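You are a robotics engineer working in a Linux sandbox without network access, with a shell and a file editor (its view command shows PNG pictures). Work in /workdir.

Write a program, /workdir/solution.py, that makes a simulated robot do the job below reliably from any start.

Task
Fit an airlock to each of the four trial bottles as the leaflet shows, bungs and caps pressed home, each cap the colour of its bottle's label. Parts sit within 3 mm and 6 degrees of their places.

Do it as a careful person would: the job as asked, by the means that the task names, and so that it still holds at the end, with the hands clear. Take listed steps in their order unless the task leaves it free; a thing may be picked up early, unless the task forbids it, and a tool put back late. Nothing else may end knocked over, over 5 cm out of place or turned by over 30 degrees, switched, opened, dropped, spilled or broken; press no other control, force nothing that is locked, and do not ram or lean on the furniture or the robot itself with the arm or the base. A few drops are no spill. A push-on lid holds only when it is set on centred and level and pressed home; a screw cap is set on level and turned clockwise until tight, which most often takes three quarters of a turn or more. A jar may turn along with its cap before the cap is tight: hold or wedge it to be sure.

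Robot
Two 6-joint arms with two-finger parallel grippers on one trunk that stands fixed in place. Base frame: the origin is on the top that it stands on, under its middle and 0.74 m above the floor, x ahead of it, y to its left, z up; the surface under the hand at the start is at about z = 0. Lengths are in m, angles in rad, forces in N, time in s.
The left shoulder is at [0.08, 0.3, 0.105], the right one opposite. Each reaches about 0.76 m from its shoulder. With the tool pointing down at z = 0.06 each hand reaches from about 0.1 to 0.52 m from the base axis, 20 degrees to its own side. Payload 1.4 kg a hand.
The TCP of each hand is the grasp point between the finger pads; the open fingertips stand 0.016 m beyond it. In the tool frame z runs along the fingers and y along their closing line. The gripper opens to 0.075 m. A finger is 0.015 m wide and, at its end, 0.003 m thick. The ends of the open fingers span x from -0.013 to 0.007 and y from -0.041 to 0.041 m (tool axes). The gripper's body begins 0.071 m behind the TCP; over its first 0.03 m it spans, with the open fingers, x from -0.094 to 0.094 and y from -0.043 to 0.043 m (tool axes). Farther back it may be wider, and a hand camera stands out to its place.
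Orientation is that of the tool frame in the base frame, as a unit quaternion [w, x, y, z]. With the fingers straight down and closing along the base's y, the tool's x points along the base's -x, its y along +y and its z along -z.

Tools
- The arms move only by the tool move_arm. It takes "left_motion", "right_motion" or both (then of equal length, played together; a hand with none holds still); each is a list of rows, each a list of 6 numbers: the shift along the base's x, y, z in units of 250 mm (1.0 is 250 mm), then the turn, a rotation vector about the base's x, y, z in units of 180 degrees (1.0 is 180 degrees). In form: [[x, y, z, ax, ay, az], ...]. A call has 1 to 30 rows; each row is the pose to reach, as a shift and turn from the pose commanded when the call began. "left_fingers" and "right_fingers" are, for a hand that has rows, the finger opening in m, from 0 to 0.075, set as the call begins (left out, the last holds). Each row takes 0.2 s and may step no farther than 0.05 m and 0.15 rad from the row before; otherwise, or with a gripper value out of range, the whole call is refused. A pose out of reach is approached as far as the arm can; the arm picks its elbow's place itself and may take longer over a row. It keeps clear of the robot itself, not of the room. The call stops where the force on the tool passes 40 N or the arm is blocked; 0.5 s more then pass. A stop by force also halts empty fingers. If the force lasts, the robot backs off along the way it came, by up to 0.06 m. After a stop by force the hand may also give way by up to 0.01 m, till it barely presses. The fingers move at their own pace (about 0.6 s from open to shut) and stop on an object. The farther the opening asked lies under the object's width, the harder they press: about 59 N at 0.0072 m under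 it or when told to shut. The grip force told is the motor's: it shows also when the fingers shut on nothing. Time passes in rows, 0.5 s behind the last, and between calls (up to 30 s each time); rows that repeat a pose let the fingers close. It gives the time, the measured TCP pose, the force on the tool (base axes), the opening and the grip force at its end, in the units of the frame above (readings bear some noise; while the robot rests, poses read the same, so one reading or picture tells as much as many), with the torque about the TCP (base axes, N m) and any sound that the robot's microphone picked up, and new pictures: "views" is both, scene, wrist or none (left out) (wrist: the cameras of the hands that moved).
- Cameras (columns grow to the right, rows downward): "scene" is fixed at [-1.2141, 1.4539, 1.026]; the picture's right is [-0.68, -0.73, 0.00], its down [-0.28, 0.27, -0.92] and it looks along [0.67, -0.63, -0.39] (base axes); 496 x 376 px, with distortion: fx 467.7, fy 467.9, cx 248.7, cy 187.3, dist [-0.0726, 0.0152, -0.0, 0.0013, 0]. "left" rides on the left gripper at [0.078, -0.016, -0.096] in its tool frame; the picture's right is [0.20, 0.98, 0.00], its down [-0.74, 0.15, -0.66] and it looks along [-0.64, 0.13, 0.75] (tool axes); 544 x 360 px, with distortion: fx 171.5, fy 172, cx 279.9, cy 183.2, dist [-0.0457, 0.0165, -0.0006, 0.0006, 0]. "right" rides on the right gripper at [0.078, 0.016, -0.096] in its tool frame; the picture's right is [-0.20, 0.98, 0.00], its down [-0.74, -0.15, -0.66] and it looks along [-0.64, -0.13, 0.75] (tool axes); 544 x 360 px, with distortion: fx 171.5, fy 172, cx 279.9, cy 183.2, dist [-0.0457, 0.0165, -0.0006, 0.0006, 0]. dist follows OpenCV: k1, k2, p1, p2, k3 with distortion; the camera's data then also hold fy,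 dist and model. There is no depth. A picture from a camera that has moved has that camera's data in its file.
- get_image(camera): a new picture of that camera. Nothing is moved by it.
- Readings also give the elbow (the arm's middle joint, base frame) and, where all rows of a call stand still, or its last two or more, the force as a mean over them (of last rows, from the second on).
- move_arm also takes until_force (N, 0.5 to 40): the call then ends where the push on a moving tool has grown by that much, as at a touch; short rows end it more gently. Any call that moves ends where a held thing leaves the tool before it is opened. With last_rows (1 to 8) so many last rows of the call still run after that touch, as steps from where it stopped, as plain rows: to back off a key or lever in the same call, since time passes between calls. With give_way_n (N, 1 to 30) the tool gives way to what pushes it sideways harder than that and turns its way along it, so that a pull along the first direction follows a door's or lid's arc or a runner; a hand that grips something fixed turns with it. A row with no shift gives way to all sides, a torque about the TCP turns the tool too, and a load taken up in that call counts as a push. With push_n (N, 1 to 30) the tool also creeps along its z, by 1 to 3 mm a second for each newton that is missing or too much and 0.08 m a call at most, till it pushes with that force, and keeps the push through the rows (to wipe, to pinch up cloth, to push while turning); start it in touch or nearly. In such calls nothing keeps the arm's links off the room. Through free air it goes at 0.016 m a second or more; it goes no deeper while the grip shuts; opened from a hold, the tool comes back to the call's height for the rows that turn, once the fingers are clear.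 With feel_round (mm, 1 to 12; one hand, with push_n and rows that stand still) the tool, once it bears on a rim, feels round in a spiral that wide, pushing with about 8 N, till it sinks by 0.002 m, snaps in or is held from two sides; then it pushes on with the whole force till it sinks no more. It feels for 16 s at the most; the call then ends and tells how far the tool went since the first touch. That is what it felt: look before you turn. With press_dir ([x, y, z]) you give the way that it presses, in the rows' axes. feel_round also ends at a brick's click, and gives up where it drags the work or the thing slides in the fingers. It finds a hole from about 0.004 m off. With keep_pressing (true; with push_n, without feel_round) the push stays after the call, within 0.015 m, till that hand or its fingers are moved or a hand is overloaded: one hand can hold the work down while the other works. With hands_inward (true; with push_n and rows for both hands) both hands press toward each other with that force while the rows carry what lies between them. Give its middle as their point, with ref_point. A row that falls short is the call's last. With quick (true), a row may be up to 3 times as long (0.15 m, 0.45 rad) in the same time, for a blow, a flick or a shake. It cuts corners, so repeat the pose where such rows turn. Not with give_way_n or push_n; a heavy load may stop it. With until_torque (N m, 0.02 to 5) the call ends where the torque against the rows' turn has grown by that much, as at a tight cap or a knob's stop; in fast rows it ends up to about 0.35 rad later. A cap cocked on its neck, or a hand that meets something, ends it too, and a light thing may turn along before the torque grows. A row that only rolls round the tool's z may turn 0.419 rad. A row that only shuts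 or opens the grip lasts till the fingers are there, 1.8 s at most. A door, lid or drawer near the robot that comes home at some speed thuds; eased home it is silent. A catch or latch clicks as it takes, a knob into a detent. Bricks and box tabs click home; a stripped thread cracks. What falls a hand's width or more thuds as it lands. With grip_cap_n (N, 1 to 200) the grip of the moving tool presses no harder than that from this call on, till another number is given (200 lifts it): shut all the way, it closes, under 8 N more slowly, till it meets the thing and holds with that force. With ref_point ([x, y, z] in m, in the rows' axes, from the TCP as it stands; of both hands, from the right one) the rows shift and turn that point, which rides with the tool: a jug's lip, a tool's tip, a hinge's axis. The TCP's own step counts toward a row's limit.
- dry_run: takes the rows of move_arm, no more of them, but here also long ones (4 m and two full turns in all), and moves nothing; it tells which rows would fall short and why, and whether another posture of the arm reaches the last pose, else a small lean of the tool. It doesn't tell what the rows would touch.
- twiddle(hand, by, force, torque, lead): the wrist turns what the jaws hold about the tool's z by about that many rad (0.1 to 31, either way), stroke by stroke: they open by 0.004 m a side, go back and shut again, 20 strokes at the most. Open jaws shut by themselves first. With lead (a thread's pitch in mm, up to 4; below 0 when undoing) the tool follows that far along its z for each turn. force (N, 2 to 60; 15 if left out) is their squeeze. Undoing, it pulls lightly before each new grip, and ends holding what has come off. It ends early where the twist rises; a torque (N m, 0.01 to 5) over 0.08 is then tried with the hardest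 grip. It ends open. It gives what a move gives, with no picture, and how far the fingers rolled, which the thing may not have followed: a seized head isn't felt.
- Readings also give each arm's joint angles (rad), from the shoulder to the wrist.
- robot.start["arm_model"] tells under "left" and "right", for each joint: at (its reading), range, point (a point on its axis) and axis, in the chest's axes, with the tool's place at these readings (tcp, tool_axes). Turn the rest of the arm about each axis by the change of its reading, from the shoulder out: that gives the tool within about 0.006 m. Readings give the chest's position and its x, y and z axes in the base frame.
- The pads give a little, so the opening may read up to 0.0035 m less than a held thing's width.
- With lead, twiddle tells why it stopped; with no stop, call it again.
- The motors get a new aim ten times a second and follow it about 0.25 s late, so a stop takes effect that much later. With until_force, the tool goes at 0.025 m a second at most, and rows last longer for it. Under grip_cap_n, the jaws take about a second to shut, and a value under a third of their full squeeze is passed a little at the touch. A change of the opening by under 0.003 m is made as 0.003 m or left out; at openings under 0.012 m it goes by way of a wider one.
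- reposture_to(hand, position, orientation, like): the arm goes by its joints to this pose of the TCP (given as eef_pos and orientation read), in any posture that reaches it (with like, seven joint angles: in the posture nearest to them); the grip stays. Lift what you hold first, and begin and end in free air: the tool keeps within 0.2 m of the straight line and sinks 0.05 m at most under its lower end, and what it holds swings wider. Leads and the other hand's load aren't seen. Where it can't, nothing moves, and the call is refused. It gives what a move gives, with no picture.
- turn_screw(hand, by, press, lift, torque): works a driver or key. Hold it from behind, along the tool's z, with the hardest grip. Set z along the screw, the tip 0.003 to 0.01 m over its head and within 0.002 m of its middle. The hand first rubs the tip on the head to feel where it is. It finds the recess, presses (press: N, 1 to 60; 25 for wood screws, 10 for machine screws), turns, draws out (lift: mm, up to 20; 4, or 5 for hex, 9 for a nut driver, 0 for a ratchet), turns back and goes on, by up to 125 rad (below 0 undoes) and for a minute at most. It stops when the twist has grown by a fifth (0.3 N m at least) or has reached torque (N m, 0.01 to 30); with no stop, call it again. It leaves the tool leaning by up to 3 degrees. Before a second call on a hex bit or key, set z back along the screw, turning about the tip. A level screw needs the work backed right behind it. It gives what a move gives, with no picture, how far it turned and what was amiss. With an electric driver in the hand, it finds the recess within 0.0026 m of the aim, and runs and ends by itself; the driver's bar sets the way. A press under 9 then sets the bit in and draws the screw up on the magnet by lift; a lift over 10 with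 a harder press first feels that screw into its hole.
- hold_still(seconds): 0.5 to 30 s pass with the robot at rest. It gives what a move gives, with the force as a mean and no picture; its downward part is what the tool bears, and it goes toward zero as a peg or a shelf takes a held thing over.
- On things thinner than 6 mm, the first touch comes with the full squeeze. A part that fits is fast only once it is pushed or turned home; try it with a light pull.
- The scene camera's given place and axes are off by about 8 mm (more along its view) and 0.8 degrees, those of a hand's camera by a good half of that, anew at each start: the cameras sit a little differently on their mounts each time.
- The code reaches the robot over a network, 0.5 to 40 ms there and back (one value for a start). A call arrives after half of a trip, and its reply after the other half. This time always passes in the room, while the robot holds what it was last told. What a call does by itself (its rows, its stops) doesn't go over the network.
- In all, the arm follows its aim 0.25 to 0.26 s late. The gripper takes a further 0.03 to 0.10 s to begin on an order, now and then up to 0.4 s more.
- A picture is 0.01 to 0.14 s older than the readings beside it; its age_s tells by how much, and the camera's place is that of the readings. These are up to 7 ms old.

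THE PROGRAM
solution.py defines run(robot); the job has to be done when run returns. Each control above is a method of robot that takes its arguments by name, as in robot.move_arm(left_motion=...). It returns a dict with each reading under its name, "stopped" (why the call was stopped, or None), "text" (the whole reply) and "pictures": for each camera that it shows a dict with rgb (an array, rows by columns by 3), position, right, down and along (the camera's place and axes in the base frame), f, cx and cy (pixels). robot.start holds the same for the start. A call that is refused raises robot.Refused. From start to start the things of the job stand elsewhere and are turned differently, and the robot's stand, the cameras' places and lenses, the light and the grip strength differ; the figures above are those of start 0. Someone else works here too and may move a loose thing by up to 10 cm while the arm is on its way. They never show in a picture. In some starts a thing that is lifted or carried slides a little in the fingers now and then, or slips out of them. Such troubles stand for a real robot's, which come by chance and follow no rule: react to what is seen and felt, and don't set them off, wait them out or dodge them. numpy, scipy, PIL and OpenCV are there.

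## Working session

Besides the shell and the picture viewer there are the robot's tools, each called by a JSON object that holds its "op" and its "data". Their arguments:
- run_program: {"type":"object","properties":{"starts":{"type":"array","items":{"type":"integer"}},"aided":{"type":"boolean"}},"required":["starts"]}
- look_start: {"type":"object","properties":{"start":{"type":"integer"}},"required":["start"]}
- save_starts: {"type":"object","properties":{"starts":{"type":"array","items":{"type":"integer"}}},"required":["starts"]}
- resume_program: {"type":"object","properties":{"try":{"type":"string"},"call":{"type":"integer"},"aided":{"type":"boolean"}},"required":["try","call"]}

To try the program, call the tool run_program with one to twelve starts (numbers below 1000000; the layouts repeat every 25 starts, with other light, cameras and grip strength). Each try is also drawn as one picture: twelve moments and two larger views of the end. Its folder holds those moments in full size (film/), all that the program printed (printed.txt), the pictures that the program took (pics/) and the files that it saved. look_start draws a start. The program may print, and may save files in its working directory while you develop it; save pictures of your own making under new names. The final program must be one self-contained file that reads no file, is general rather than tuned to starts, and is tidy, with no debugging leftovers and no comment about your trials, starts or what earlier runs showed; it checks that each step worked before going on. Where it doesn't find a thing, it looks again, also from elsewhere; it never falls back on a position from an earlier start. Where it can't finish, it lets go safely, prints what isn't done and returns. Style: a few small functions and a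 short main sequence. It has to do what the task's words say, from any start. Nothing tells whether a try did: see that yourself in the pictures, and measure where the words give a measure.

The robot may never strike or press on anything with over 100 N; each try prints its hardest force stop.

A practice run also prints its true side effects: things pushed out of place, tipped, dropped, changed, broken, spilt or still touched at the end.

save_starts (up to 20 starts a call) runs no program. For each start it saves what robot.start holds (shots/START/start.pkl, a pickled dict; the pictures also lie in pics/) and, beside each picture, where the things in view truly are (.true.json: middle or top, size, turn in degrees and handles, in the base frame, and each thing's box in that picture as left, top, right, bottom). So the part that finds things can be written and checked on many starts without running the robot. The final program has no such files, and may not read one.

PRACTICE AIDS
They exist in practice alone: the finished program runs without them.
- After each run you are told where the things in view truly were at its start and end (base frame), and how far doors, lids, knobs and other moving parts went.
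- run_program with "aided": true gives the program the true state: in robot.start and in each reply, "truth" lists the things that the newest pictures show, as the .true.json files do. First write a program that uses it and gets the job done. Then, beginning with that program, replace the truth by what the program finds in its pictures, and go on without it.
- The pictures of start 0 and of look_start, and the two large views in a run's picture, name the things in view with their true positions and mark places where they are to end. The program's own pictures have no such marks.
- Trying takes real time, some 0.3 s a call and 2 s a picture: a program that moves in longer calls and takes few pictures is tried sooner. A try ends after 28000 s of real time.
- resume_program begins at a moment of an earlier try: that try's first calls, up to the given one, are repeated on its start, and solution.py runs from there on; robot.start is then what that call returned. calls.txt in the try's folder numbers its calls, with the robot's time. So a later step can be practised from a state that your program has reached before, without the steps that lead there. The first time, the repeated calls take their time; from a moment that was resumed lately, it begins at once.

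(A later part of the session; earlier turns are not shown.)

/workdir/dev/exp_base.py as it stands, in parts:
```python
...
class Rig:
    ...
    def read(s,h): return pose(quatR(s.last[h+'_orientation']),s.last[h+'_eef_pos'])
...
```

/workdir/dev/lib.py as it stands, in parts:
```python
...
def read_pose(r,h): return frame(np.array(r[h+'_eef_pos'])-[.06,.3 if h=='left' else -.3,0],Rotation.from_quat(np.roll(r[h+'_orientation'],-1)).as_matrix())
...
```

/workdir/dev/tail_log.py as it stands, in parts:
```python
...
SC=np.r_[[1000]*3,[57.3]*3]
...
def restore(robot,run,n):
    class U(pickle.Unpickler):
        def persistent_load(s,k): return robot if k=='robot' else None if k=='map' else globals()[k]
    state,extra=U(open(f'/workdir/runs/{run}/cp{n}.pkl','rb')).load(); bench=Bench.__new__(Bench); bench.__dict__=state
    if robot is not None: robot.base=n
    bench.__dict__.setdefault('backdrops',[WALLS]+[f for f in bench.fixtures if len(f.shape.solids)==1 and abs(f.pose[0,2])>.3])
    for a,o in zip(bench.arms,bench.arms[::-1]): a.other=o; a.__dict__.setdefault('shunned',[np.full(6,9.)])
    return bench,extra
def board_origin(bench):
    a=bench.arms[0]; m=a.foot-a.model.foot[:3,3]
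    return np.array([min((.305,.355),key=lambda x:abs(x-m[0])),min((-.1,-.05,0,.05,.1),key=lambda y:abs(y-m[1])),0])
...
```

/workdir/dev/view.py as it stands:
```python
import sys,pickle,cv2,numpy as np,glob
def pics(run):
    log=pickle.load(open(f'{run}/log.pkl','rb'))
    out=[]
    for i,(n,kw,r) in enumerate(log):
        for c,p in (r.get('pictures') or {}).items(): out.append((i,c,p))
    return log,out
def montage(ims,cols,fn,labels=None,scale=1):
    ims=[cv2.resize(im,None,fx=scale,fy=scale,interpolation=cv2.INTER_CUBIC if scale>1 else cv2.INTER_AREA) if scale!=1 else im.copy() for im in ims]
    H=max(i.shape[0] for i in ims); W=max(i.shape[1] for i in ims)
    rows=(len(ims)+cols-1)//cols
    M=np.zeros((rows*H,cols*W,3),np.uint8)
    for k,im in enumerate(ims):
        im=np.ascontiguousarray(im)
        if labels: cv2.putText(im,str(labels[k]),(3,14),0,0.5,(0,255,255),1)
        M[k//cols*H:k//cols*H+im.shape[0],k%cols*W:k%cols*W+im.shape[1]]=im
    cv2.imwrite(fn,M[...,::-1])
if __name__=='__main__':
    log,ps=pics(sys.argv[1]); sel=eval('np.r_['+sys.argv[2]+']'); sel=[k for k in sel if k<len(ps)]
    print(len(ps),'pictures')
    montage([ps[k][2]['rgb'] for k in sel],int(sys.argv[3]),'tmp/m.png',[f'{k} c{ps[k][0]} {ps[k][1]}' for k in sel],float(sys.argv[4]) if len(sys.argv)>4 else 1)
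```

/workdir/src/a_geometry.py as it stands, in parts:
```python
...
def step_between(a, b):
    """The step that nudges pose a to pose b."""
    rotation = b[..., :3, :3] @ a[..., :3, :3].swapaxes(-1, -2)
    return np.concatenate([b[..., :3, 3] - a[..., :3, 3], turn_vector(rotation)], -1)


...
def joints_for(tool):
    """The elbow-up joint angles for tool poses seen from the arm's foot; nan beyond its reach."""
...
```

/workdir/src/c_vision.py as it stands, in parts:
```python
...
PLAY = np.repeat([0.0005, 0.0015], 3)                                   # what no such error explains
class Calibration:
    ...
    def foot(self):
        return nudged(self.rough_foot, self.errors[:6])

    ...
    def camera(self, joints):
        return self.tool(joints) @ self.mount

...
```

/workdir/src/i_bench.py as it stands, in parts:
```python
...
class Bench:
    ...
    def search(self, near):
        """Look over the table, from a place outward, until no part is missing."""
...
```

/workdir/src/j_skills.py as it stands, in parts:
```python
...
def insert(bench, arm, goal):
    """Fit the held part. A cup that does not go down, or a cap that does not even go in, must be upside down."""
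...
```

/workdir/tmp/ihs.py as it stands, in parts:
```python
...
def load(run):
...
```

View /workdir/tmp/m.png

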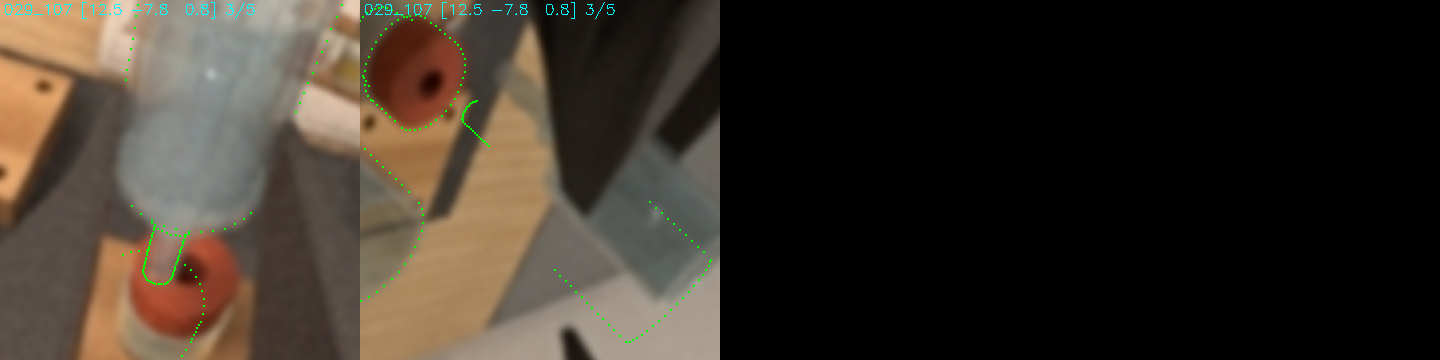

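```bash
cd /workdir && cat tmp/cupih.py; cat tmp/tr.py; cat dev/lib.py
```

```text
import sys; sys.path.insert(0,'tmp')
from ihs import *
def firsts(run,kind):
    fn=f'cache/first_{kind}_{run}.pkl'
    if not os.path.exists(fn):
        prev=None; out=[]
        for h in load(run):
            first=prev is None or not np.allclose(prev,h['old']); prev=h['new']
            if first and h['true']['tilt']<90 and h['kind']==kind: h['views']=[{**v.__dict__,'image':None} for v in h['views']]; out.append(h)
        pickle.dump(out,open(fn,'wb'))
    H=pickle.load(open(fn,'rb'))
    for h in H:
        V=[]
        for d in h['views']: v=View.__new__(View); v.__dict__=d; v.image=cv2.GaussianBlur(v.rgb.astype(np.float32),(0,0),.7); V.append(v)
        h['views']=V
    return H
KIND=os.environ.get('KIND','cup')
def one(run):
    cv2.setNumThreads(1); out=[]
    for h in firsts(run,KIND):
        b,arm,V=setup(h); arm.load=Part(getattr(lib,KIND.upper()),arm.load.pose,h['colour']); lib.find_in_hand(b,arm,V); e,tl=err(h,arm.load); s=step_between(h['old'],arm.grip)*SC
        out.append((run[-3:],h['n'],*e,tl,h['true']['tilt'],s[4],np.hypot(s[3],s[5]),unit(V[1].eye-arm.load.place)[2]))
    return out
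if __name__=='__main__':
    runs=[os.path.basename(r) for p in sys.argv[1].split(',') for r in sorted(glob.glob(f'runs/{p}*'))]
    for s in sys.argv[2:] or ['']:
        exec(s,lib.__dict__); R=sum(Pool(2).map(one,runs),[]); R=[r for r in R if np.hypot(r[2],r[3])<9]; A=np.array([r[2:] for r in R]); ok=A[:,4]<=1; rms=lambda x:np.sqrt(np.mean(x**2))
        print(s[:70].replace('\n',';'),'\n  ',len(A),'mean',A[:,:3].mean(0).round(2),'xy %.2f z %.2f | level: pitch %.2f roll %.2f | tilted: diff %.2f'%(rms(length(A[:,:2])),rms(A[:,2]),rms(A[ok,5]),rms(A[ok,6]),rms((A[:,3]-A[:,4])[~ok])),*[f'{r[0]}/{r[1]}:{r[5]:.0f}/{r[6]}' for r in R if abs(r[5]-r[6])>3.5 or r[6]>5])
        for t in range(7):
            if (A[:,4]==t).any(): print('     true',t,np.sort(A[A[:,4]==t,3]).round(1))
import sys; sys.path.insert(0,'dev')
from lib import *
exec(open('dev/tail_log.py').read())
run,cp,a,b,kind=sys.argv[1],int(sys.argv[2]),int(sys.argv[3]),int(sys.argv[4]),sys.argv[5]; base=int(os.environ.get('BASE',0))
log=pickle.load(open(f'runs/{run}/log.pkl','rb')); B,_=restore(None,os.environ.get('CPRUN',run),cp); o=board_origin(B)
for i in range(a,b+1):
    n,kw,r=log[i-base]
    if n=='get_image': print(i,'img',kw['camera']); continue
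    h='left' if 'left_motion' in kw else 'right'; arm=B.arms[h=='right']; arm.take(r); T=arm.tool
    ts=[t for t in r['truth'] if t['name'].endswith(kind)]; t=min(ts,key=lambda t:length(np.array(t['centre'])-o-T[:3,3])) if ts else None
    print(i,h[0],'tool',T[:3,3]*1000,'tip z %.1f'%(carry(T,FINGERTIP)[:,2].min()*1000),'F',np.round(r[h+'_wrist_force']),'w %.1f g %.0f'%(arm.opening*1000,r[h+'_gripper_force']),t and ((np.array(t['centre'])-o)*1000,t['tilt']),r.get('heard') or '',(r['stopped'] or '')[:50])
import sys,pickle,glob,time,os
sys.path.insert(0,'/workdir/dev')
from view import pics,montage
for _f in sorted(glob.glob('/workdir/src/[a-y]_*.py')): exec(compile(open(_f).read(),_f,'exec'))
np.set_printoptions(precision=2,suppress=True,linewidth=190)
SC=np.r_[[1000]*3,[57.3]*3]
def read_pose(r,h): return frame(np.array(r[h+'_eef_pos'])-[.06,.3 if h=='left' else -.3,0],Rotation.from_quat(np.roll(r[h+'_orientation'],-1)).as_matrix())
def cam_of(p,h): return frame(p['position']-[.06,.3 if h=='left' else -.3,0],Rotation.from_matrix(np.array([p['right'],p['down'],p['along']]).T).as_matrix())
def draw(view,things,scene,sc=2,col=(0,255,0)):
    im=cv2.resize(view.image.clip(0,255).astype(np.uint8),None,fx=sc,fy=sc,interpolation=cv2.INTER_CUBIC)
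    for t in things:
        for u in outline(view,t,scene)[1]:
            x,y=((u+.5)*sc-.5).round().astype(int); im[y,x]=col
            im[y:y+1+(sc>2),x:x+2]=col
    return im
class Replay:
    "Arms and calibrated survey views from a logged run"
    def __init__(s,run,n=11):
        s.name=run; s.log=pickle.load(open(run+'/log.pkl','rb')); s.start=s.log[0][2]; s.Refused=KeyError
        s.arms={h:Arm(s,h) for h in('left','right')}; s.views={h:[] for h in s.arms}; s.truth={}
        for i,(name,kw,r) in enumerate(s.log):
            if 'time' in r and 'left_eef_pos' in r:
                for a in s.arms.values(): a.take(r)
            if all(len(v)>=n for v in s.views.values()): break
            for t in r.get('truth',[]): s.truth[tuple(t['centre'])]=t
            if name=='get_image' and kw['camera']!='scene':
                s.r=r; s.views[kw['camera']].append(s.arms[kw['camera']].look())
        s.at=i
    def get_image(s,camera): return s.r
    def calibrate(s):
        for h,a in s.arms.items():
            a.model.find_board(s.views[h]); a.model.fit(s.views[h],LANDMARKS[:3],Scene(FURNITURE),[28,22,16,12],False); a.model.fit(s.views[h],LANDMARKS,Scene(FURNITURE),[9,6,4,3,2,2])
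        return s
def true_parts(R):
    "truth in the board frame: kind, colour, centre, tilt, yaw"
    lay=int(R.name.split('start')[-1])%25; T=dict(R.truth)
    for f in glob.glob(f'/workdir/shots/{lay}/pics/*.true.json'):
        import json; j=json.load(open(f)); j=j if isinstance(j,list) else j.get('things',j)
        for t in j: T.setdefault(tuple(t['centre']),t)
    a=R.arms['left']; m=a.foot-a.model.foot[:3,3]; mat=np.array([min((.305,.355),key=lambda x:abs(x-m[0])),min((-.1,-.05,0,.05,.1),key=lambda y:abs(y-m[1])),0])
    for t in T.values():
        if t['name']=='black work board': mat=np.array([*t['centre'][:2],0])
    out=[]
    for t in T.values():
        k=t['name'].split()[-1]; c=np.array(t['centre'])-mat
        if k in('bung','body','cup','cap') and not any(o[0]==k and length(o[2]-c)<.005 for o in out): out.append((k,t['name'].split()[0] if k=='cap' else k,c,t['tilt'],t['yaw']))
    return out
def prepared(run):
    R=Replay(run).calibrate(); S=Scene(FURNITURE)
    for h in R.views:
        c=table_colour(R.views[h],S)
        for v in R.views[h]: v.table_colour=c
    R.all=R.views['left']+R.views['right']; return R
def jacobian(q):
    T=tool_at(q); return np.array([step_between(T,tool_at(q+1e-5*e))/1e-5 for e in np.eye(6)]).T
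def chain(*parts):
    out=[]
    for run,n in parts:
        log=pickle.load(open(f'runs/{run}/log.pkl','rb')); out+=log[(1 if out else 0):(n+1 if n else None)]
    return out
def cached(run):
    "views (calibrated), truth list, models of a survey run"
    fn='cache/'+os.path.basename(run)+'.pkl'
    if not os.path.exists(fn):
        R=prepared(run); V=[{**v.__dict__,'image':v.image.astype(np.float16),'maps':{}} for v in R.all]
        pickle.dump((V,true_parts(R),{h:a.model.__dict__ for h,a in R.arms.items()},{k:R.start[k] for k in R.start if k!='truth'}),open(fn,'wb'))
    V,P,M,start=pickle.load(open(fn,'rb')); views=[]
    for d in V: v=View.__new__(View); v.__dict__=d; v.image=v.image.astype(np.float32); views.append(v)
    return views,P,M,start
def surveys(pat='*'):
    return sorted(r for p in pat.split(',') for r in glob.glob('runs/00[78]_start'+p)+glob.glob('surveys/*_start'+p))
def offline_bench(run):
    "a Bench with a survey's calibration and detected parts, arms at REST"
    views,P,M,start=cached(run)
    class R: pass
    R.start=start; b=Bench(R)
    for a in b.arms:
        a.model.__dict__=M[a.side]; a.joints=posture(a,REST); foot=a.model.foot[:3,3]*[1,1,0]
        b.fixtures+=[Thing(cone(0,.15,.055)+box(.045,.105,0,.025),frame(foot)),Thing(cone(0,.9,.04),frame(foot-a.foot))]
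    b.fixtures.append(find_leaflet(views,Scene(FURNITURE))); b.views=views
    for k,c,p in pickle.load(open('cache/det'+run[-3:]+'.pkl','rb')):
        if k in('cup','cap') and p[2,2]<-.5: p=frame_along(p[:3,3],-p[:3,2])
        b.loose.append(Part(globals()[k.upper()],p,c))
    return b
KINDS={'bung':BUNG,'body':BODY,'cup':CUP,'cap':CAP}
def hand_cases(run):
    "in-hand looks of a traced run: dict with views (watcher first), true centre/tilt/yaw"
    log=pickle.load(open(f'{run}/log.pkl','rb')); H=pickle.load(open(f'{run}/hands.pkl','rb')); base=int(os.environ.get('BASE',0))
    for h in H:
        ims=[(i,kw['camera'],r) for i,(n,kw,r) in enumerate(log[:h['n']-base+1]) if n=='get_image'][-len(h['views']):]; V=[]
        if 'cams' in h: ims=ims[-1:]+ims[:-1]
        for (i,cam,r),(pose,joints,tc) in zip(ims,h['views']):
            v=View(r['pictures'][cam],joints,pose); v.table_colour=tc; v.cam=cam; v.rgb=r['pictures'][cam]['rgb']; V.append(v)
        h['views']=V; p=(h['tool']@h['new'])[:3,3]; T=[t for t in h['truth'] if t['name'].endswith(h['kind'])]
        h['true']=min(T,key=lambda t:length(np.array(t['centre'])-h['origin']-p)) if T else None
    return H
def crop_at(view,things,place,half=70,sc=3,raw=False):
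    im=draw(view,[] if raw else things,Scene(things),sc); x,y=(view.project(place[None])[0]*sc).astype(int); im=np.pad(im,[(600,600),(600,600),(0,0)]); x=np.clip(x,0,544*sc); y=np.clip(y,0,360*sc)
    return im[y+600-half*sc:y+600+half*sc,x+600-half*sc:x+600+half*sc]
def patch(fn,*pairs):
    import inspect,glob,re
    src=''.join(open(f).read() for f in sorted(glob.glob('/workdir/src/*.py')))
    m=re.search(r'^def '+fn+r'\(.*?(?=^\S)',src+'\n#',re.S|re.M); s=m[0]
    for a,b in zip(pairs[::2],pairs[1::2]): assert a in s,a; s=s.replace(a,b)
    exec(s,globals())
```

```bash
cd /workdir && cat src/a_geometry.py | sed -n 60,129p; cat > tmp/br.py <<'E'
import sys; sys.path.insert(0,'dev')
from lib import *
for run in sorted(glob.glob('runs/'+sys.argv[1])):
    log=pickle.load(open(run+'/log.pkl','rb')); bad=[]
    for i,(n,kw,r) in enumerate(log):
        for h in ('left','right'):
            if h+'_joint angles' in r and h+'_motion' in kw:
                q=np.array(r[h+'_joint angles']); m=joints_for(read_pose(r,h))
                if len(sys.argv)>2 and int(sys.argv[2])<=i<=int(sys.argv[3]): print(i,h,q,m)
E
python3 tmp/br.py 029_start107 314 334
```

```text
def nudged(pose, step):
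    """The pose shifted by step[:3] and turned about its own origin by step[3:], in outer axes."""
    step = np.asarray(step, float)
    return frame(pose[..., :3, 3] + step[..., :3], turn(step[..., 3:]) @ pose[..., :3, :3])


def shifted(pose, by):
    return frame(pose[..., :3, 3] + by, pose[..., :3, :3])


def step_between(a, b):
    """The step that nudges pose a to pose b."""
    rotation = b[..., :3, :3] @ a[..., :3, :3].swapaxes(-1, -2)
    return np.concatenate([b[..., :3, 3] - a[..., :3, 3], turn_vector(rotation)], -1)


def hand_rotation(yaw, pitch):
    """Fingers down, then leant forward by pitch, then swung about the vertical by yaw."""
    yaw, pitch = np.asarray(yaw, float)[..., None], np.asarray(pitch, float)[..., None]
    return turn(yaw * UP) @ turn((np.pi - pitch) * [0, 1, 0])


# ---------------------------------------------------------------------------- an arm's links

LINKS = np.array([[0, 0, 0], [0.02, 0, 0.105], [0, 0, 0.264], [-0.06, 0, 0.245], [0, 0, 0.074], [0, 0, 0]])
AXES = np.array([[0, 0, 1], [0, 1, 0], [0, 1, 0], [0, 1, 0], [1, 0, 0], [0, 0, 1]])
TOOL = np.array([0.044, 0, 0.1663])
JOINT_LOW = np.array([-2.2, -1.535, 0.5, -1.535, -1.535, -2.059])
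JOINT_HIGH = np.array([2.2, 2.059, 3.054, 1.535, 1.535, 2.059])


def link_frames(joints):
    """The frames of the six links and of the tool, seen from the arm's foot."""
    frames, pose = [], np.eye(4)
    for i in range(6):
        pose = pose @ frame(LINKS[i], turn(joints[..., i, None] * AXES[i]))
        frames.append(pose)
    return np.stack(frames + [pose @ frame(TOOL)], -3)


def tool_at(joints):
    return link_frames(joints)[..., 6, :, :]


def joints_for(tool):
    """The elbow-up joint angles for tool poses seen from the arm's foot; nan beyond its reach."""
    rotation = tool[..., :3, :3]
    wrist = tool[..., :3, 3] - rotation @ TOOL
    heading = np.arctan2(wrist[..., 1], wrist[..., 0])
    local = turn(-heading[..., None] * UP) @ rotation
    pitch = np.arctan2(local[..., 0, 2], local[..., 2, 2]) % (2 * np.pi)
    side = -np.arcsin(np.clip(local[..., 1, 2], -1, 1))
    roll = np.arctan2(local[..., 1, 0], local[..., 1, 1])
    out = length(wrist[..., :2]) - LINKS[4, 2] * np.sin(pitch) - LINKS[1, 0]
    up = wrist[..., 2] - LINKS[4, 2] * np.cos(pitch) - LINKS[1, 2]
    upper, fore = length(LINKS[2:4])
    cosine = (out ** 2 + up ** 2 - upper ** 2 - fore ** 2) / (2 * upper * fore)
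    bend = np.arccos(np.where(np.abs(cosine) < 0.98, cosine, np.nan))
    shoulder = np.arctan2(out, up) - np.arctan2(fore * np.sin(bend), upper + fore * np.cos(bend))
    elbow = bend - np.arctan2(LINKS[3, 0], LINKS[3, 2])
    return np.stack([heading, shoulder, elbow, pitch - shoulder - elbow, side, roll], -1)


def joint_slack(joints):
    """How far the joints are from a limit, or the wrist from passing over the foot; negative out of reach."""
    leans = np.cumsum(joints[..., 1:4], -1)
    outward = LINKS[1, 0] + np.sin(leans) @ LINKS[2:5, 2] + np.cos(leans) @ LINKS[2:5, 0]
    slack = np.minimum(joints - JOINT_LOW, JOINT_HIGH - joints).min(-1)
    return np.nan_to_num(np.minimum(slack, 4 * (outward - 0.05)), nan=-1)
314 right [ 1.27  0.43  0.    1.12  1.3   2.28 -1.95] [ 1.27  0.43  1.12  1.3   0.71 -1.95]
315 left [-0.03  0.18  0.    1.62  1.41  0.41 -0.33] [0.03 0.18 1.63 1.41 1.16 0.33]
316 right [ 0.62  0.06  0.    1.18  1.25  1.93 -1.24] [ 0.62  0.06  1.18  1.25  0.36 -1.24]
317 right [-0.76 -0.53  0.    1.69  1.32  1.37 -0.25] [-0.76 -0.53  1.69  1.32 -0.2  -0.25]
318 left [-0.23  0.17  0.    1.71  1.29  0.98  0.59] [ 0.23  0.17  1.71  1.29  0.59 -0.59]
319 left [0.03 0.19 0.   1.81 1.34 1.74 1.43] [-0.03  0.19  1.81  1.34 -0.16 -1.43]
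321 left [0.04 0.23 0.   1.91 1.21 1.74 1.44] [-0.04  0.23  1.91  1.21 -0.16 -1.44]
322 left [0.04 0.24 0.   1.93 1.19 1.74 1.45] [-0.04  0.24  1.93  1.19 -0.17 -1.44]
323 left [0.04 0.24 0.   1.93 1.19 1.74 1.45] [-0.04  0.24  1.93  1.19 -0.16 -1.44]
324 left [0.04 0.24 0.   1.93 1.19 1.74 1.45] [-0.04  0.24  1.93  1.19 -0.16 -1.45]
325 left [0.04 0.2  0.   1.82 1.34 1.74 1.45] [-0.04  0.21  1.82  1.34 -0.17 -1.44]
326 left [-0.26  0.06  0.    1.72  1.41  1.9   1.12] [ 0.25  0.06  1.72  1.41 -0.33 -1.12]
327 left [ 0.73 -0.36  0.    2.03  1.22  2.64 -0.44] [-0.73 -0.36  2.03  1.22 -1.07  0.44]
328 left [ 0.73 -0.36  0.    2.03  1.22  2.64 -0.44] [-0.73 -0.36  2.03  1.22 -1.07  0.44]
329 left [ 1.35 -0.54  0.    2.47  0.84  2.9  -1.83] [-1.35 -0.54  2.46  0.84 -1.33  1.83]
330 right [0.79 0.24 0.   1.15 1.07 1.14 0.49] [ 0.79  0.24  1.14  1.07 -0.43  0.49]
333 left [ 1.34 -0.56  0.    2.59  0.59  2.95 -1.97] [-1.34 -0.55  2.59  0.59 -1.38  1.97]
334 left [ 1.34 -0.56  0.    2.6   0.6   2.95 -1.97] [-1.34 -0.55  2.59  0.61 -1.38  1.96]
```

```bash
cd /workdir && cat src/g_survey.py; cat > tmp/cl.py <<'E'
import sys,re,glob,numpy as np
np.set_printoptions(precision=1,suppress=True,linewidth=190)
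for run in sorted(sum((glob.glob('runs/'+p+'*') for p in sys.argv[1].split(',')),[])):
    E={'left':[],'right':[]}; H={'left':[],'right':[]}; side=None
    for l in open(run+'/trace.txt'):
        m=re.search(r'plan (left|right)',l)
        if m: side=m[1]
        m=re.search(r'(close True|hand).*err \[([^\]]*)\]',l)
        if m and side: (E if m[1][0]=='c' else H)[side].append(np.hypot(*[float(x) for x in m[2].split()][:2]))
    print(run[5:],*[f'{s} close {np.median(E[s]):.1f}/{max(E[s]):.1f} hand {np.median(H[s]):.1f}/{max(H[s]):.1f} |' for s in E])
E
python3 tmp/cl.py 028,029
```

```text
# ---------------------------------------------------------------------------- the first look round

# Poses of the left hand (x, y, z in the base frame, yaw and pitch in degrees); the right hand mirrors them.
SURVEY = [(0.46, 0.36, 0.19, 20, 20), (0.37, 0.40, 0.16, 120, -20), (0.44, 0.17, 0.19, 100, -25),
          (0.39, 0.18, 0.19, -40, 40), (0.35, 0.32, 0.16, -110, -30), (0.32, 0.39, 0.15, -80, -30),
          (0.16, 0.14, 0.20, -80, 35), (0.17, 0.15, 0.18, -10, 20), (0.25, 0.30, 0.17, -30, 15),
          (0.18, 0.43, 0.15, 20, 10)]
REST = (0.22, 0.42, 0.27, 25, 40)
UNSEEN = [Thing(box(1, 1, -0.2, 0.1) + box(0.2, 1, 0, 1, x=0.78), np.eye(4)),                # parts and back wall
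          Thing(box(0.07, 0.25, 0, 0.15) + box(0.07, 0.29, 0, 0.13), frame([0.27, 0, 0]))]    # bottles and rack


def posture(arm, pose):
    x, y, z, yaw, pitch = np.array(pose) * ([1, -1, 1, -1, 1] if arm.side == "right" else 1)
    return joints_for(frame([x, y, z] - arm.foot, hand_rotation(*np.radians([yaw, pitch]))))


def look_round(arm):
    """Pictures from all survey poses, on ways that are safe wherever the board lies."""
    scene, views = Scene(UNSEEN), []
    arm.swing(joints_for(frame(arm.reading[:3, 3] + 0.05 * UP, turn([0, -0.15, 0]) @ arm.reading[:3, :3])),
              fingers=WIDE_OPEN)
    for pose in [*SURVEY, REST]:
        with suppress(Trouble):
            follow(arm, route(arm, posture(arm, pose), scene))
        views.append(arm.look())
    return views
028_start101 left close 1.6/2.7 hand 0.9/1.6 | right close 1.1/3.2 hand 0.6/2.2 |
028_start102 left close 1.7/3.3 hand 0.8/1.9 | right close 1.8/5.6 hand 0.5/1.1 |
028_start104 left close 1.1/2.0 hand 1.0/1.3 | right close 1.9/5.0 hand 0.5/0.9 |
028_start106 left close 1.3/3.3 hand 0.6/2.4 | right close 1.3/1.6 hand 0.6/2.3 |
028_start111 left close 1.1/2.7 hand 0.9/3.5 | right close 1.6/4.6 hand 0.6/1.0 |
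028_start116 left close 1.6/3.2 hand 0.9/1.9 | right close 1.4/2.3 hand 0.6/1.3 |
028_start117 left close 1.6/3.9 hand 0.6/2.3 | right close 1.3/4.0 hand 0.8/2.2 |
028_start118 left close 1.2/2.3 hand 1.1/3.0 | right close 1.8/3.7 hand 0.7/1.3 |
028_start120 left close 1.0/2.6 hand 1.0/1.2 | right close 2.4/4.2 hand 0.6/1.9 |
028_start121 left close 1.7/2.4 hand 1.3/1.7 | right close 2.2/4.6 hand 0.9/1.7 |
028_start122 left close 1.7/3.0 hand 1.6/2.5 | right close 2.9/5.1 hand 0.7/4.6 |
028_start124 left close 1.4/2.4 hand 1.1/1.7 | right close 2.4/3.3 hand 0.7/1.1 |
029_start101 left close 1.2/3.1 hand 0.7/2.6 | right close 1.4/5.4 hand 0.8/1.1 |
029_start102 left close 1.6/2.4 hand 0.8/1.3 | right close 2.1/2.8 hand 0.4/0.6 |
029_start103 left close 1.1/1.8 hand 0.8/1.4 | right close 1.3/3.3 hand 0.8/1.4 |
029_start104 left close 1.3/2.7 hand 1.1/1.3 | right close 1.4/4.6 hand 0.7/1.3 |
029_start106 left close 1.3/4.4 hand 0.9/9.0 | right close 1.4/2.1 hand 0.9/1.2 |
029_start107 left close 3.0/5.7 hand 1.3/14.7 | right close 1.4/7.4 hand 0.6/1.6 |
029_start111 left close 1.0/2.8 hand 0.7/2.5 | right close 1.3/4.5 hand 0.5/2.5 |
029_start113 left close 1.8/2.9 hand 1.3/2.1 | right close 1.8/2.9 hand 0.6/1.3 |
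029_start117 left close 1.5/4.1 hand 1.0/1.8 | right close 1.4/4.0 hand 0.7/1.2 |
029_start119 left close 1.1/1.3 hand 1.0/2.7 | right close 2.2/3.2 hand 0.6/1.0 |
029_start121 left close 1.8/2.5 hand 1.0/1.6 | right close 2.8/4.6 hand 0.7/1.1 |
029_start122 left close 1.7/3.7 hand 1.3/2.5 | right close 2.2/4.6 hand 0.7/3.3 |
```

```bash
cd /workdir && cat dev/tail_log.py | sed -n 1,80p; ls runs/029_start107 | head -30
```

```text
import pickle, time, os, glob
np.set_printoptions(precision=1,suppress=True,linewidth=190)
SC=np.r_[[1000]*3,[57.3]*3]
LIMIT=1100
class Logged:
    def __init__(s,robot):
        s.robot=robot; s.start=robot.start; s.Refused=robot.Refused; s.log=[('start',{},robot.start)]; s.last=robot.start; s.truth=robot.start.get('truth',[]); s.base=0
    def __getattr__(s,name):
        def call(**kw):
            if s.n>LIMIT: raise RuntimeError('call limit')
            r=getattr(s.robot,name)(**kw); s.log.append((name,kw,r))
            if 'time' in r: s.last=r
            if r.get('truth'): s.truth=r['truth']
            return r
        return call
    @property
    def n(s): return s.base+len(s.log)-1
    def save(s): pickle.dump(s.log,open('log.pkl','wb'))
class _P(pickle.Pickler):
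    def persistent_id(s,o):
        if isinstance(o,Logged): return 'robot'
        if isinstance(o,type) and globals().get(o.__name__) is o: return o.__name__
        if isinstance(o,Kind): return o.name.upper()
        if isinstance(o,Thing):
            for k in ('MAT','TABLE','BLOCK','RACK'):
                if o is globals()[k]: return k
        if isinstance(o,np.ndarray) and o.dtype==np.float32 and o.shape==(360,544): return 'map'
def checkpoint(bench,extra=None):
    robot=bench.arms[0].robot; state={k:v for k,v in bench.__dict__.items() if k!='survey'}
    _P(open(f'cp{robot.n}.pkl','wb')).dump((state,extra))
def restore(robot,run,n):
    class U(pickle.Unpickler):
        def persistent_load(s,k): return robot if k=='robot' else None if k=='map' else globals()[k]
    state,extra=U(open(f'/workdir/runs/{run}/cp{n}.pkl','rb')).load(); bench=Bench.__new__(Bench); bench.__dict__=state
    if robot is not None: robot.base=n
    bench.__dict__.setdefault('backdrops',[WALLS]+[f for f in bench.fixtures if len(f.shape.solids)==1 and abs(f.pose[0,2])>.3])
    for a,o in zip(bench.arms,bench.arms[::-1]): a.other=o; a.__dict__.setdefault('shunned',[np.full(6,9.)])
    return bench,extra
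def board_origin(bench):
    a=bench.arms[0]; m=a.foot-a.model.foot[:3,3]
    return np.array([min((.305,.355),key=lambda x:abs(x-m[0])),min((-.1,-.05,0,.05,.1),key=lambda y:abs(y-m[1])),0])
def true_near(bench,part):
    "error (mm) of the part's place against the newest truth, true tilt, own tilt"
    T=[t for t in bench.arms[0].robot.truth if t['name'].endswith(part.kind.name)]
    if not T: return None
    o=board_origin(bench); t=min(T,key=lambda t:length(np.array(t['centre'])-o-part.place))
    return f"err {(part.place+o-t['centre'])*1000} tilt {np.degrees(np.arccos(part.axis[2].clip(-1,1))):.1f}/{t['tilt']} true {(np.array(t['centre'])-o)*1000}"
def force(arm): r=arm.robot.last; return np.array(r[arm.side+'_wrist_force'])
def gripf(arm): return arm.robot.last[arm.side+'_gripper_force']
calls.txt
cp103.pkl
cp128.pkl
cp175.pkl
cp199.pkl
cp241.pkl
cp314.pkl
cp343.pkl
cp381.pkl
cp411.pkl
cp441.pkl
cp485.pkl
cp521.pkl
cp546.pkl
cp56.pkl
cp575.pkl
cp78.pkl
cp847.pkl
film
film.png
hands.pkl
inside.pkl
log.pkl
pics
printed.txt
solution.py
trace.txt
```

```bash
cd /workdir && cat > tmp/cal2.py <<'E'
import sys; sys.path.insert(0,'dev')
from lib import *
exec(open('dev/tail_log.py').read())
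run=sys.argv[1]; side=int(sys.argv[2])
for n in sorted(int(os.path.basename(f)[2:-4]) for f in glob.glob(f'runs/{run}/cp*.pkl')):
    B,_=restore(None,run,n); m=B.arms[side].model
    print(n,len(m.records),m.errors[:6]*SC,m.errors[6:12]*57.3,m.errors[12:]*SC)
B,_=restore(None,run,int(sys.argv[3])); m=B.arms[side].model
for j,p,w,pull in m.records:
    st=step_between(p,m.camera(j)); r=pull-w@st
    print(j, 'chi %.1f'%(r@np.linalg.pinv(w,1e-6)@r), 'own', (PLAY**2*r)*SC, np.sqrt(np.diag(w))*PLAY)
E
python3 tmp/cal2.py 029_start107 0 343
```

```text
56 11 [ 47.  -12.5 -11.2   0.7   0.   -0.1] [-0.4  1.2 -2.   7.4 -2.1 -1.1] [  7.4  -1.4 -10.4   0.3   0.6  -0. ]
78 13 [ 47.5 -12.7 -11.9   0.6  -0.1  -0.1] [-0.4  1.3 -2.1  7.5 -2.1 -1. ] [  7.5  -1.6 -10.7   0.3   0.6  -0. ]
103 15 [ 47.6 -12.7 -11.8   0.6  -0.1  -0.1] [-0.4  1.2 -2.   7.4 -2.1 -1.1] [  7.4  -1.5 -10.8   0.3   0.6  -0. ]
128 17 [ 48.  -12.7 -11.8   0.6  -0.2  -0.1] [-0.4  1.2 -1.8  7.4 -2.1 -1.1] [  7.2  -1.5 -11.1   0.3   0.6  -0. ]
175 22 [ 48.2 -12.8 -12.1   0.7  -0.2  -0.1] [-0.4  1.1 -1.9  7.5 -2.1 -1.1] [  7.1  -1.4 -10.9   0.3   0.6  -0. ]
199 24 [ 48.5 -13.  -12.1   0.6  -0.2  -0.1] [-0.3  1.1 -1.9  7.5 -2.1 -1.1] [  7.1  -1.4 -10.9   0.3   0.6  -0. ]
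241 27 [ 48.9 -13.2 -12.1   0.6  -0.3  -0.1] [-0.3  1.1 -1.8  7.5 -2.1 -1.1] [  7.1  -1.3 -10.8   0.3   0.6  -0. ]
314 33 [ 49.1 -13.5 -12.2   0.6  -0.4  -0. ] [-0.3  1.1 -1.9  7.6 -2.1 -1. ] [  7.   -1.6 -10.4   0.3   0.6  -0. ]
343 35 [ 49.2 -13.4 -12.    0.6  -0.4  -0. ] [-0.3  1.1 -1.8  7.6 -2.1 -1. ] [  7.   -1.6 -10.4   0.3   0.6  -0. ]
381 36 [ 49.3 -13.2 -11.8   0.6  -0.4  -0. ] [-0.3  1.1 -1.7  7.5 -2.  -1. ] [  7.   -1.6 -10.4   0.3   0.7  -0. ]
411 37 [ 49.3 -13.2 -11.6   0.6  -0.4  -0. ] [-0.3  1.1 -1.7  7.5 -2.  -1. ] [  6.9  -1.6 -10.4   0.3   0.7  -0. ]
441 38 [ 49.4 -13.2 -11.4   0.6  -0.4  -0. ] [-0.3  1.1 -1.7  7.5 -2.  -1. ] [  6.9  -1.7 -10.3   0.3   0.7  -0. ]
485 39 [ 49.3 -13.2 -11.5   0.6  -0.4  -0. ] [-0.3  1.1 -1.7  7.5 -2.  -1. ] [  6.9  -1.7 -10.3   0.3   0.7  -0. ]
521 41 [ 49.4 -13.2 -11.3   0.6  -0.4  -0. ] [-0.3  1.1 -1.6  7.5 -2.  -1. ] [  6.9  -1.7 -10.4   0.3   0.7  -0. ]
546 42 [ 49.4 -13.3 -11.7   0.6  -0.4  -0. ] [-0.3  1.1 -1.7  7.6 -2.1 -1. ] [  6.9  -1.7 -10.4   0.3   0.7  -0. ]
575 43 [ 49.4 -13.3 -11.7   0.6  -0.4  -0. ] [-0.3  1.1 -1.7  7.6 -2.1 -1. ] [  6.9  -1.8 -10.4   0.3   0.7  -0. ]
847 97 [ 49.9 -13.8 -11.5   0.6  -0.6  -0. ] [-0.2  1.1 -1.5  7.6 -2.1 -1. ] [  6.7  -1.7 -10.5   0.3   0.7  -0. ]
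[ 0.1  0.4  1.1  1.3 -0.1 -0.2] chi 3.4 own [ 0.  -0.4 -0.1 -0.1 -0.  -0. ] [0.6 0.6 0.5 0.6 0.6 0.4]
[ 0.6  0.2  1.6  1.4  0.3 -1.5] chi 8.5 own [ 0.1  0.5 -0.1  0.1  0.  -0. ] [0.8 0.6 0.6 0.5 0.7 0.6]
[-0.1  0.3  1.3  1.4  0.4 -1.8] chi 5.2 own [-0.3 -0.1 -0.6  0.   0.   0.1] [0.7 0.7 0.8 0.5 0.7 0.6]
[-0.3 -0.1  1.8  0.8  0.3  0.3] chi 7.7 own [ 1.2  0.1 -0.2 -0.   0.  -0. ] [0.9 0.9 0.9 0.8 0.8 0.9]
[-0.4 -0.   1.9  1.3 -0.5  1.6] chi 2.7 own [ 0.3 -0.2  0.1 -0.  -0.1 -0. ] [0.7 0.7 0.6 0.6 0.7 0.5]
[-0.1  0.1  1.8  1.4 -0.5  1.3] chi 5.0 own [ 0.3 -0.6 -0.1 -0.1 -0.1 -0. ] [0.6 0.7 0.5 0.6 0.6 0.4]
[-0.8 -0.6  2.   1.2  0.3  0.5] chi 5.8 own [-0.7 -0.2  0.2 -0.   0.1 -0.1] [0.7 0.5 0.7 0.6 0.6 0.7]
[-1.  -0.4  1.9  1.4 -0.3 -0.8] chi 12.0 own [-1.1 -0.2  0.  -0.1  0.1 -0.1] [0.7 0.5 0.7 0.7 0.7 0.8]
[ 0.  -0.4  1.9  1.3  0.1  0.5] chi 2.8 own [ 0.1 -0.   0.1  0.  -0.  -0.1] [0.8 0.8 0.8 0.9 0.7 0.9]
[ 0.8 -0.3  2.   1.3  0.1  0.4] chi 21.0 own [-0.5  0.7 -0.8  0.2  0.2  0. ] [0.7 0.4 0.5 0.5 0.7 0.5]
[ 0.8 -0.5  1.7  1.3  0.2  0.3] chi 10.5 own [-0.1  0.8 -0.3  0.1  0.1  0.1] [0.4 0.6 0.5 0.6 0.6 0.6]
[ 0.6 -0.5  2.4  0.8  0.4  0.7] chi 3.5 own [ 0.1  0.3 -0.1 -0.  -0.   0. ] [0.7 0.6 0.8 0.5 0.6 0.6]
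[-0.9  0.4  1.   1.2  0.4  0.7] chi 3.7 own [ 0.2  0.4 -0.3  0.1 -0.   0. ] [0.9 0.7 0.7 0.5 0.6 0.5]
[ 0.3 -0.5  2.3  1.1  0.6  1.3] chi 5.0 own [-0.3  0.1 -0.5  0.1  0.1 -0. ] [0.9 0.4 0.7 0.7 0.6 0.8]
[-1.   0.2  1.3  1.3 -0.4 -1. ] chi 6.5 own [-0.6 -0.4 -0.4 -0.1  0.1 -0. ] [0.7 0.6 0.7 0.6 0.7 0.6]
[0.4 0.4 1.5 1.  0.6 1.3] chi 4.5 own [-0.2 -0.   0.4 -0.1  0.   0. ] [0.8 0.1 0.7 0.7 0.5 0.8]
[-0.6 -0.   1.5  1.3  0.5  1.1] chi 5.7 own [-0.   0.4  0.1  0.1 -0.   0.1] [0.9 0.8 0.8 0.7 0.7 0.8]
[0.1 0.5 1.5 0.6 0.3 0.1] chi 2.9 own [-0.  -0.2 -0.2 -0.  -0.   0. ] [0.8 0.5 0.7 0.5 0.3 0.4]
[0.1 0.5 1.4 0.8 0.3 0. ] chi 4.4 own [ 0.  -0.3 -0.1 -0.1 -0.   0. ] [0.8 0.6 0.7 0.6 0.4 0.5]
[ 0.4  0.2  1.8  1.1 -0.5 -1.7] chi 0.8 own [-0.  0.  0.  0. -0.  0.] [0.  0.7 0.5 0.3 0.3 0.4]
[ 0.3  0.3  1.7  1.2 -0.5 -1.8] chi 2.3 own [-0.  -0.3  0.4  0.   0.  -0. ] [0.1 0.9 0.6 0.3 0.4 0.4]
[ 0.1 -0.4  2.1  1.2  0.7 -1.7] chi 0.6 own [-0.2 -0.1  0.  -0.   0.  -0. ] [0.8 0.7 0.8 0.8 0.8 0.8]
[0.1 0.4 1.4 1.2 0.6 1.5] chi 8.2 own [ 0.1 -0.2  0.6 -0.1  0.1  0.1] [0.8 0.7 0.8 0.8 0.7 0.8]
[-1.   0.4  0.8  1.3  0.3  0.4] chi 6.1 own [ 0.6  0.3 -0.2  0.1 -0.1  0.1] [0.8 0.6 0.6 0.5 0.6 0.5]
[ 0.2 -0.8  2.6  1.  -0.7 -1.3] chi 1.9 own [ 0.  -0.2 -0.5 -0.1  0.  -0. ] [0.9 0.3 0.7 0.4 0.5 0.3]
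[-0.5  0.   1.6  1.2  0.8 -1.8] chi 9.6 own [-0.4  0.9 -0.3  0.2  0.  -0.1] [0.8 0.8 0.7 0.8 0.8 0.7]
[-1.3  0.2  1.5  1.4 -0.7  1.6] chi 12.8 own [ 0.5 -0.1  0.5  0.  -0.1  0.1] [0.8 0.7 0.6 0.6 0.8 0.8]
[ 0.4  0.5  1.3  1.2 -0.  -0.4] chi 7.3 own [-0.1 -0.5 -0.3 -0.1 -0.   0. ] [0.7 0.6 0.6 0.4 0.5 0.3]
[-1.3 -0.7  2.6 -0.4 -1.1 -0. ] chi 2.7 own [-0.3  0.2 -0.4  0.   0.  -0. ] [0.9 0.8 0.9 0.7 0.4 0.5]
[-0.7  0.7  1.1  1.3 -0.1  1.1] chi 0.1 own [ 0.  -0.   0.1 -0.   0.   0. ] [0.5 0.3 0.7 0.3 0.4 0.2]
[0.  0.2 1.6 1.4 1.2 0.3] chi 8.3 own [ 0.5 -0.3  0.7 -0.1 -0.1 -0. ] [0.9 0.8 0.8 0.8 0.7 0.8]
[0.  0.2 1.6 1.4 1.2 0.3] chi 9.9 own [ 0.6 -0.3  0.8 -0.1 -0.1 -0. ] [0.9 0.8 0.8 0.8 0.8 0.9]
[0.  0.2 1.6 1.4 1.2 0.3] chi 11.1 own [ 0.5 -0.6  0.7 -0.1 -0.2  0. ] [0.9 0.8 0.8 0.8 0.8 0.8]
[-0.   0.2  1.8  1.3 -0.2 -1.4] chi 2.7 own [ 0.   0.4  0.5  0.1 -0.   0. ] [0.8 0.8 0.8 0.6 0.6 0.5]
[-1.3 -0.5  2.5  0.8 -1.3  1.8] chi 1.0 own [-0.1  0.2 -0.1  0.   0.  -0. ] [0.7 0.7 0.7 0.6 0.4 0.6]
```

```bash
cd /workdir && cat > tmp/cal3.py <<'E'
import sys; sys.path.insert(0,'dev')
from lib import *
exec(open('dev/tail_log.py').read())
for r in sorted(glob.glob('runs/029*')+glob.glob('runs/028*')):
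    run=r[5:]; ns=sorted(int(os.path.basename(f)[2:-4]) for f in glob.glob(f'runs/{run}/cp*.pkl'))
    B,_=restore(None,run,ns[-2]); o=board_origin(B)
    for a in B.arms:
        m=a.model; print(run[:3],run[-3:],a.side[0],(m.foot[:3,3]+o-a.foot)*1000,m.errors[3:6]*57.3,m.errors[6:12]*57.3,m.errors[12:]*SC)
E
python3 tmp/cal3.py | sort -k2,3 | cut -c1-130 | awk 'NR%1==0' | head -50
```

```text
028 101 l [ 4.8  0.  -5.3] [ 0.  -0.4  0. ] [ 0.3  0.2 -0.4  1.5  0.7  0.5] [-1.7  0.4 -8.2 -0.4 -0.3  0. ]
029 101 l [ 5.1 -0.2 -5.3] [ 0.  -0.3  0. ] [ 0.3  0.1 -0.4  1.5  0.7  0.5] [-1.6  0.4 -8.2 -0.4 -0.3  0. ]
028 101 r [ 6.9 -2.5 -5.9] [-0.1 -0.7 -0.1] [-0.3  0.4 -0.3  1.9 -1.1  3.9] [-4.1  3.4 -6.3  0.2  0.2  0. ]
029 101 r [ 7.1 -2.1 -6.6] [-0.1 -0.6 -0. ] [-0.3  0.4 -0.5  2.  -1.   3.9] [-3.7  3.1 -6.5  0.2  0.2  0. ]
028 102 l [11.4  0.5 -6.1] [-0.1 -0.8 -0.1] [-0.4  0.7 -0.8  3.2 -1.1 -1.8] [ 4.9 -1.5 -4.2  0.5 -0.  -0. ]
029 102 l [11.5  0.3 -4.6] [-0.1 -0.9 -0.1] [-0.3  0.8 -0.3  2.8 -1.  -1.8] [ 5.3 -1.5 -4.7  0.5 -0.1 -0. ]
028 102 r [-2.4  1.4 -4.1] [-0.  -0.5  0. ] [ 0.2  0.5 -0.9  0.1  1.1  0.3] [ 3.3 -3.2 -5.8 -0.4 -0.6  0. ]
029 102 r [-2.3  1.2 -4.5] [-0.  -0.6  0. ] [ 0.1  0.6 -1.   0.1  1.   0.3] [ 3.7 -3.3 -5.7 -0.4 -0.5  0. ]
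029 103 l [ 5.7 -3.  -4.6] [ 0.2 -1.   0.1] [ 0.3  0.8 -0.5  1.4  0.8  4.5] [-5.6 -1.8  2.7  0.1  0.1  0.1]
029 103 r [-2.6  0.9 -5.3] [-0.  -0.1 -0. ] [-0.2  0.1 -1.3  0.6  0.1  1.3] [-0.1  0.3 -5.5 -0.3 -0.3  0. ]
028 104 l [ 4.7  1.3 -2.6] [ 0.3 -1.   0.1] [0.4 0.6 0.2 0.6 1.4 0.5] [ 2.2  1.9 -7.6 -0.1  0.4 -0. ]
029 104 l [ 4.7  1.7 -2. ] [ 0.4 -0.8  0.1] [0.4 0.6 0.2 0.6 1.3 0.5] [ 2.5  1.9 -7.6 -0.1  0.4 -0. ]
028 104 r [-4.4  1.7 -3.7] [-0. -1.  0.] [ 0.1  1.  -0.8 -0.8  0.8 -1.4] [-5.9  0.3  3.3  0.2  0.3 -0. ]
029 104 r [-4.   1.9 -3.2] [ 0.  -1.1  0. ] [ 0.1  0.9 -0.5 -1.   0.8 -1.4] [-5.9  0.2  3.1  0.2  0.3 -0. ]
028 106 l [-17.5  -4.5   0.1] [ 0.  -0.4 -0.1] [-0.4  0.4 -0.3 -4.1 -2.3  0.4] [-1.  -6.4 -5.9 -0.4 -0.4  0.1]
029 106 l [-17.3  -4.9  -0.7] [-0.1 -0.5 -0.1] [-0.4  0.5 -0.5 -3.9 -2.4  0.4] [-1.1 -6.4 -5.9 -0.4 -0.5  0.1]
028 106 r [21.1 -2.8 -5.9] [-0.1 -1.1  0. ] [ 0.   1.  -0.3  5.  -0.6 -0.3] [ 4.3  0.3 -4.5 -0.2  0.  -0. ]
029 106 r [20.9 -2.3 -5.7] [-0.2 -1.1 -0. ] [-0.1  1.  -0.2  5.  -0.6 -0.4] [ 4.5  0.  -4.7 -0.2 -0.1 -0. ]
029 107 l [ 24.4  -3.3 -11.7] [ 0.6 -0.4 -0. ] [-0.3  1.1 -1.7  7.6 -2.1 -1. ] [  6.9  -1.8 -10.4   0.3   0.7  -0. ]
029 107 r [-11.6   3.9  -2.5] [-0.2 -0.4 -0. ] [-0.  -0.  -0.3 -2.6  0.8 -1.6] [  3.2   1.5 -10.2  -0.3   0.2  -0. ]
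028 111 l [-17.3   3.8  -2.9] [ 0.1 -0.1  0. ] [ 0.   0.  -0.8 -3.4  0.4 -1.6] [-2.4 -3.5 -2.7  0.1 -0.1  0. ]
029 111 l [-17.4   4.   -2.4] [ 0.2 -0.1  0. ] [ 0.  -0.  -0.6 -3.6  0.5 -1.6] [-2.4 -3.5 -2.7  0.  -0.1  0. ]
028 111 r [ 8.7 -2.9 -7. ] [-0.4 -0.7 -0.1] [-0.6  0.2 -0.7  2.5 -2.3 -0.4] [-4.9 -2.7 -2.2  0.5 -0.4  0. ]
029 111 r [ 8.8 -2.5 -7.2] [-0.4 -0.6 -0.1] [-0.6  0.1 -0.6  2.6 -2.3 -0.5] [-5.  -3.  -2.2  0.5 -0.5  0. ]
029 113 l [16.1 -3.2 -8.4] [ 0.  -1.1  0. ] [ 0.2  0.7 -0.4  3.9 -0.3  1. ] [-3.7  2.9  2.   0.2 -0.  -0. ]
029 113 r [-3.5 -1.7 -4.9] [-0.1 -0.4 -0. ] [-0.   0.5 -1.1  0.1  0.2  4.4] [ 4.2  5.4 -8.8 -0.  -0.1  0. ]
028 116 l [ 7.6 -0.9 -4.1] [-0.  -0.9 -0. ] [-0.1  0.7 -0.2  1.7 -0.4  0.7] [ 1.8  2.8 -6.5  0.3 -0.3 -0. ]
028 116 r [-10.5   0.4  -0.2] [-0.3 -1.   0. ] [ 0.3  0.8  0.  -3.   0.9 -0.8] [-2.4 -3.8  1.2  0.1  0.3  0. ]
028 117 l [ 8.9 -1.4 -5.6] [ 0.2 -0.7  0. ] [ 0.3  0.3 -0.3  2.2  0.9  2.2] [ 1.3 -0.4 -5.4  0.  -0.1  0. ]
029 117 l [ 8.6 -1.1 -5.1] [ 0.2 -0.6  0.1] [ 0.3  0.3 -0.2  2.1  0.9  2.2] [ 1.3 -0.5 -5.5 -0.  -0.1  0. ]
028 117 r [-2.4  1.7 -5.3] [-0.  -0.9  0. ] [ 0.2  0.7 -1.1  0.2  1.2  0.8] [ 3.4  3.6 -4.   0.2  0.1 -0. ]
029 117 r [-2.1  1.8 -5.6] [-0.1 -0.9  0. ] [ 0.1  0.7 -1.1  0.3  1.1  0.8] [ 3.4  3.6 -4.   0.2  0.1 -0. ]
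028 118 l [ 4.4  2.8 -4.7] [ 0.2 -0.6  0.1] [ 0.4  0.3 -0.2  1.1  1.2 -2.2] [-5.1  1.7 -0.1 -0.3 -0.5 -0. ]
028 118 r [ 5.8 -3.1 -4. ] [-0.3 -1.3 -0. ] [-0.1  0.9 -0.   0.8 -0.4  2.9] [-1.2  1.8  2.  -0.3 -0.   0. ]
029 119 l [-9.7  2.5 -1.7] [ 0.3 -0.5  0. ] [ 0.3  0.3 -0.3 -2.2  0.9 -1.4] [-1.3 -7.9 -8.   0.1 -0.3  0. ]
029 119 r [13.5  0.5 -6.7] [-0.  -0.6  0. ] [ 0.2  0.7 -0.9  3.9  1.1  0.1] [-1.1 -0.5 -5.4 -0.4 -0.4  0. ]
028 120 l [-4.  -1.4 -2.9] [ 0.2 -0.6  0.1] [ 0.3  0.4 -0.3 -0.9  1.   3.5] [ 2.  -1.4 -0.1  0.2 -0.   0.1]
028 120 r [-11.9   3.2  -4.3] [-0.1 -0.5  0. ] [ 0.1 -0.1 -0.1 -3.1  1.3  1.2] [ 4.2  2.5 -4.  -0.2 -0.1  0. ]
028 121 l [ 7.8 -7.2 -4.1] [ 0.1 -1.3 -0. ] [-0.3  0.8  0.1  1.3 -2.3  5.7] [ 5.8  4.4 -3.2  0.4 -0.2  0. ]
029 121 l [ 7.8 -7.3 -4.6] [ 0.1 -1.3 -0.1] [-0.3  0.8  0.   1.3 -2.3  5.7] [ 6.   4.3 -3.6  0.4 -0.1  0. ]
028 121 r [-15.3  -1.7  -1.3] [-0.3 -0.5 -0. ] [-0.2  0.6 -0.7 -3.4 -0.4  1.5] [-0.2  3.3 -7.1  0.5 -0.2 -0. ]
029 121 r [-15.1  -1.4  -2.8] [-0.3 -0.5 -0. ] [-0.3  0.7 -1.  -3.1 -0.5  1.4] [-0.3  3.1 -7.2  0.5 -0.2 -0. ]
028 122 l [ 0.4 -0.9 -3.7] [ 0.1 -0.8  0. ] [ 0.3  0.4 -0.2 -0.   1.1  3.4] [ 7.1  4.6 -5.9 -0.1 -0.1  0. ]
029 122 l [ 0.4 -0.8 -3.3] [ 0.1 -0.8  0. ] [ 0.2  0.5 -0.1 -0.1  1.1  3.4] [ 7.3  4.5 -6.  -0.2 -0.1  0. ]
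028 122 r [-16.8  -0.6  -2.2] [-0.6 -0.1  0. ] [ 0.1  0.  -1.1 -3.2 -0.3 -2.1] [-3.4 -2.7  1.5 -0.2 -0.3 -0. ]
029 122 r [-15.7   0.1  -2.1] [-0.5 -0.2  0. ] [ 0.1 -0.1 -0.6 -3.5 -0.3 -2.2] [-3.  -2.7  0.7 -0.2 -0.3 -0. ]
028 124 l [ 4.9 -1.8 -2.2] [-0.1 -1.3 -0.1] [-0.4  1.1  0.1  0.4 -2.2 -2.4] [ 2.6 -1.1 -3.5  0.3 -0.2 -0. ]
028 124 r [14.7 -1.8 -6.9] [-0.3 -0.5  0.1] [ 0.7  0.6 -0.7  4.   1.3 -0.4] [-4.1 -0.1 -4.7  0.2  0.2 -0. ]
```

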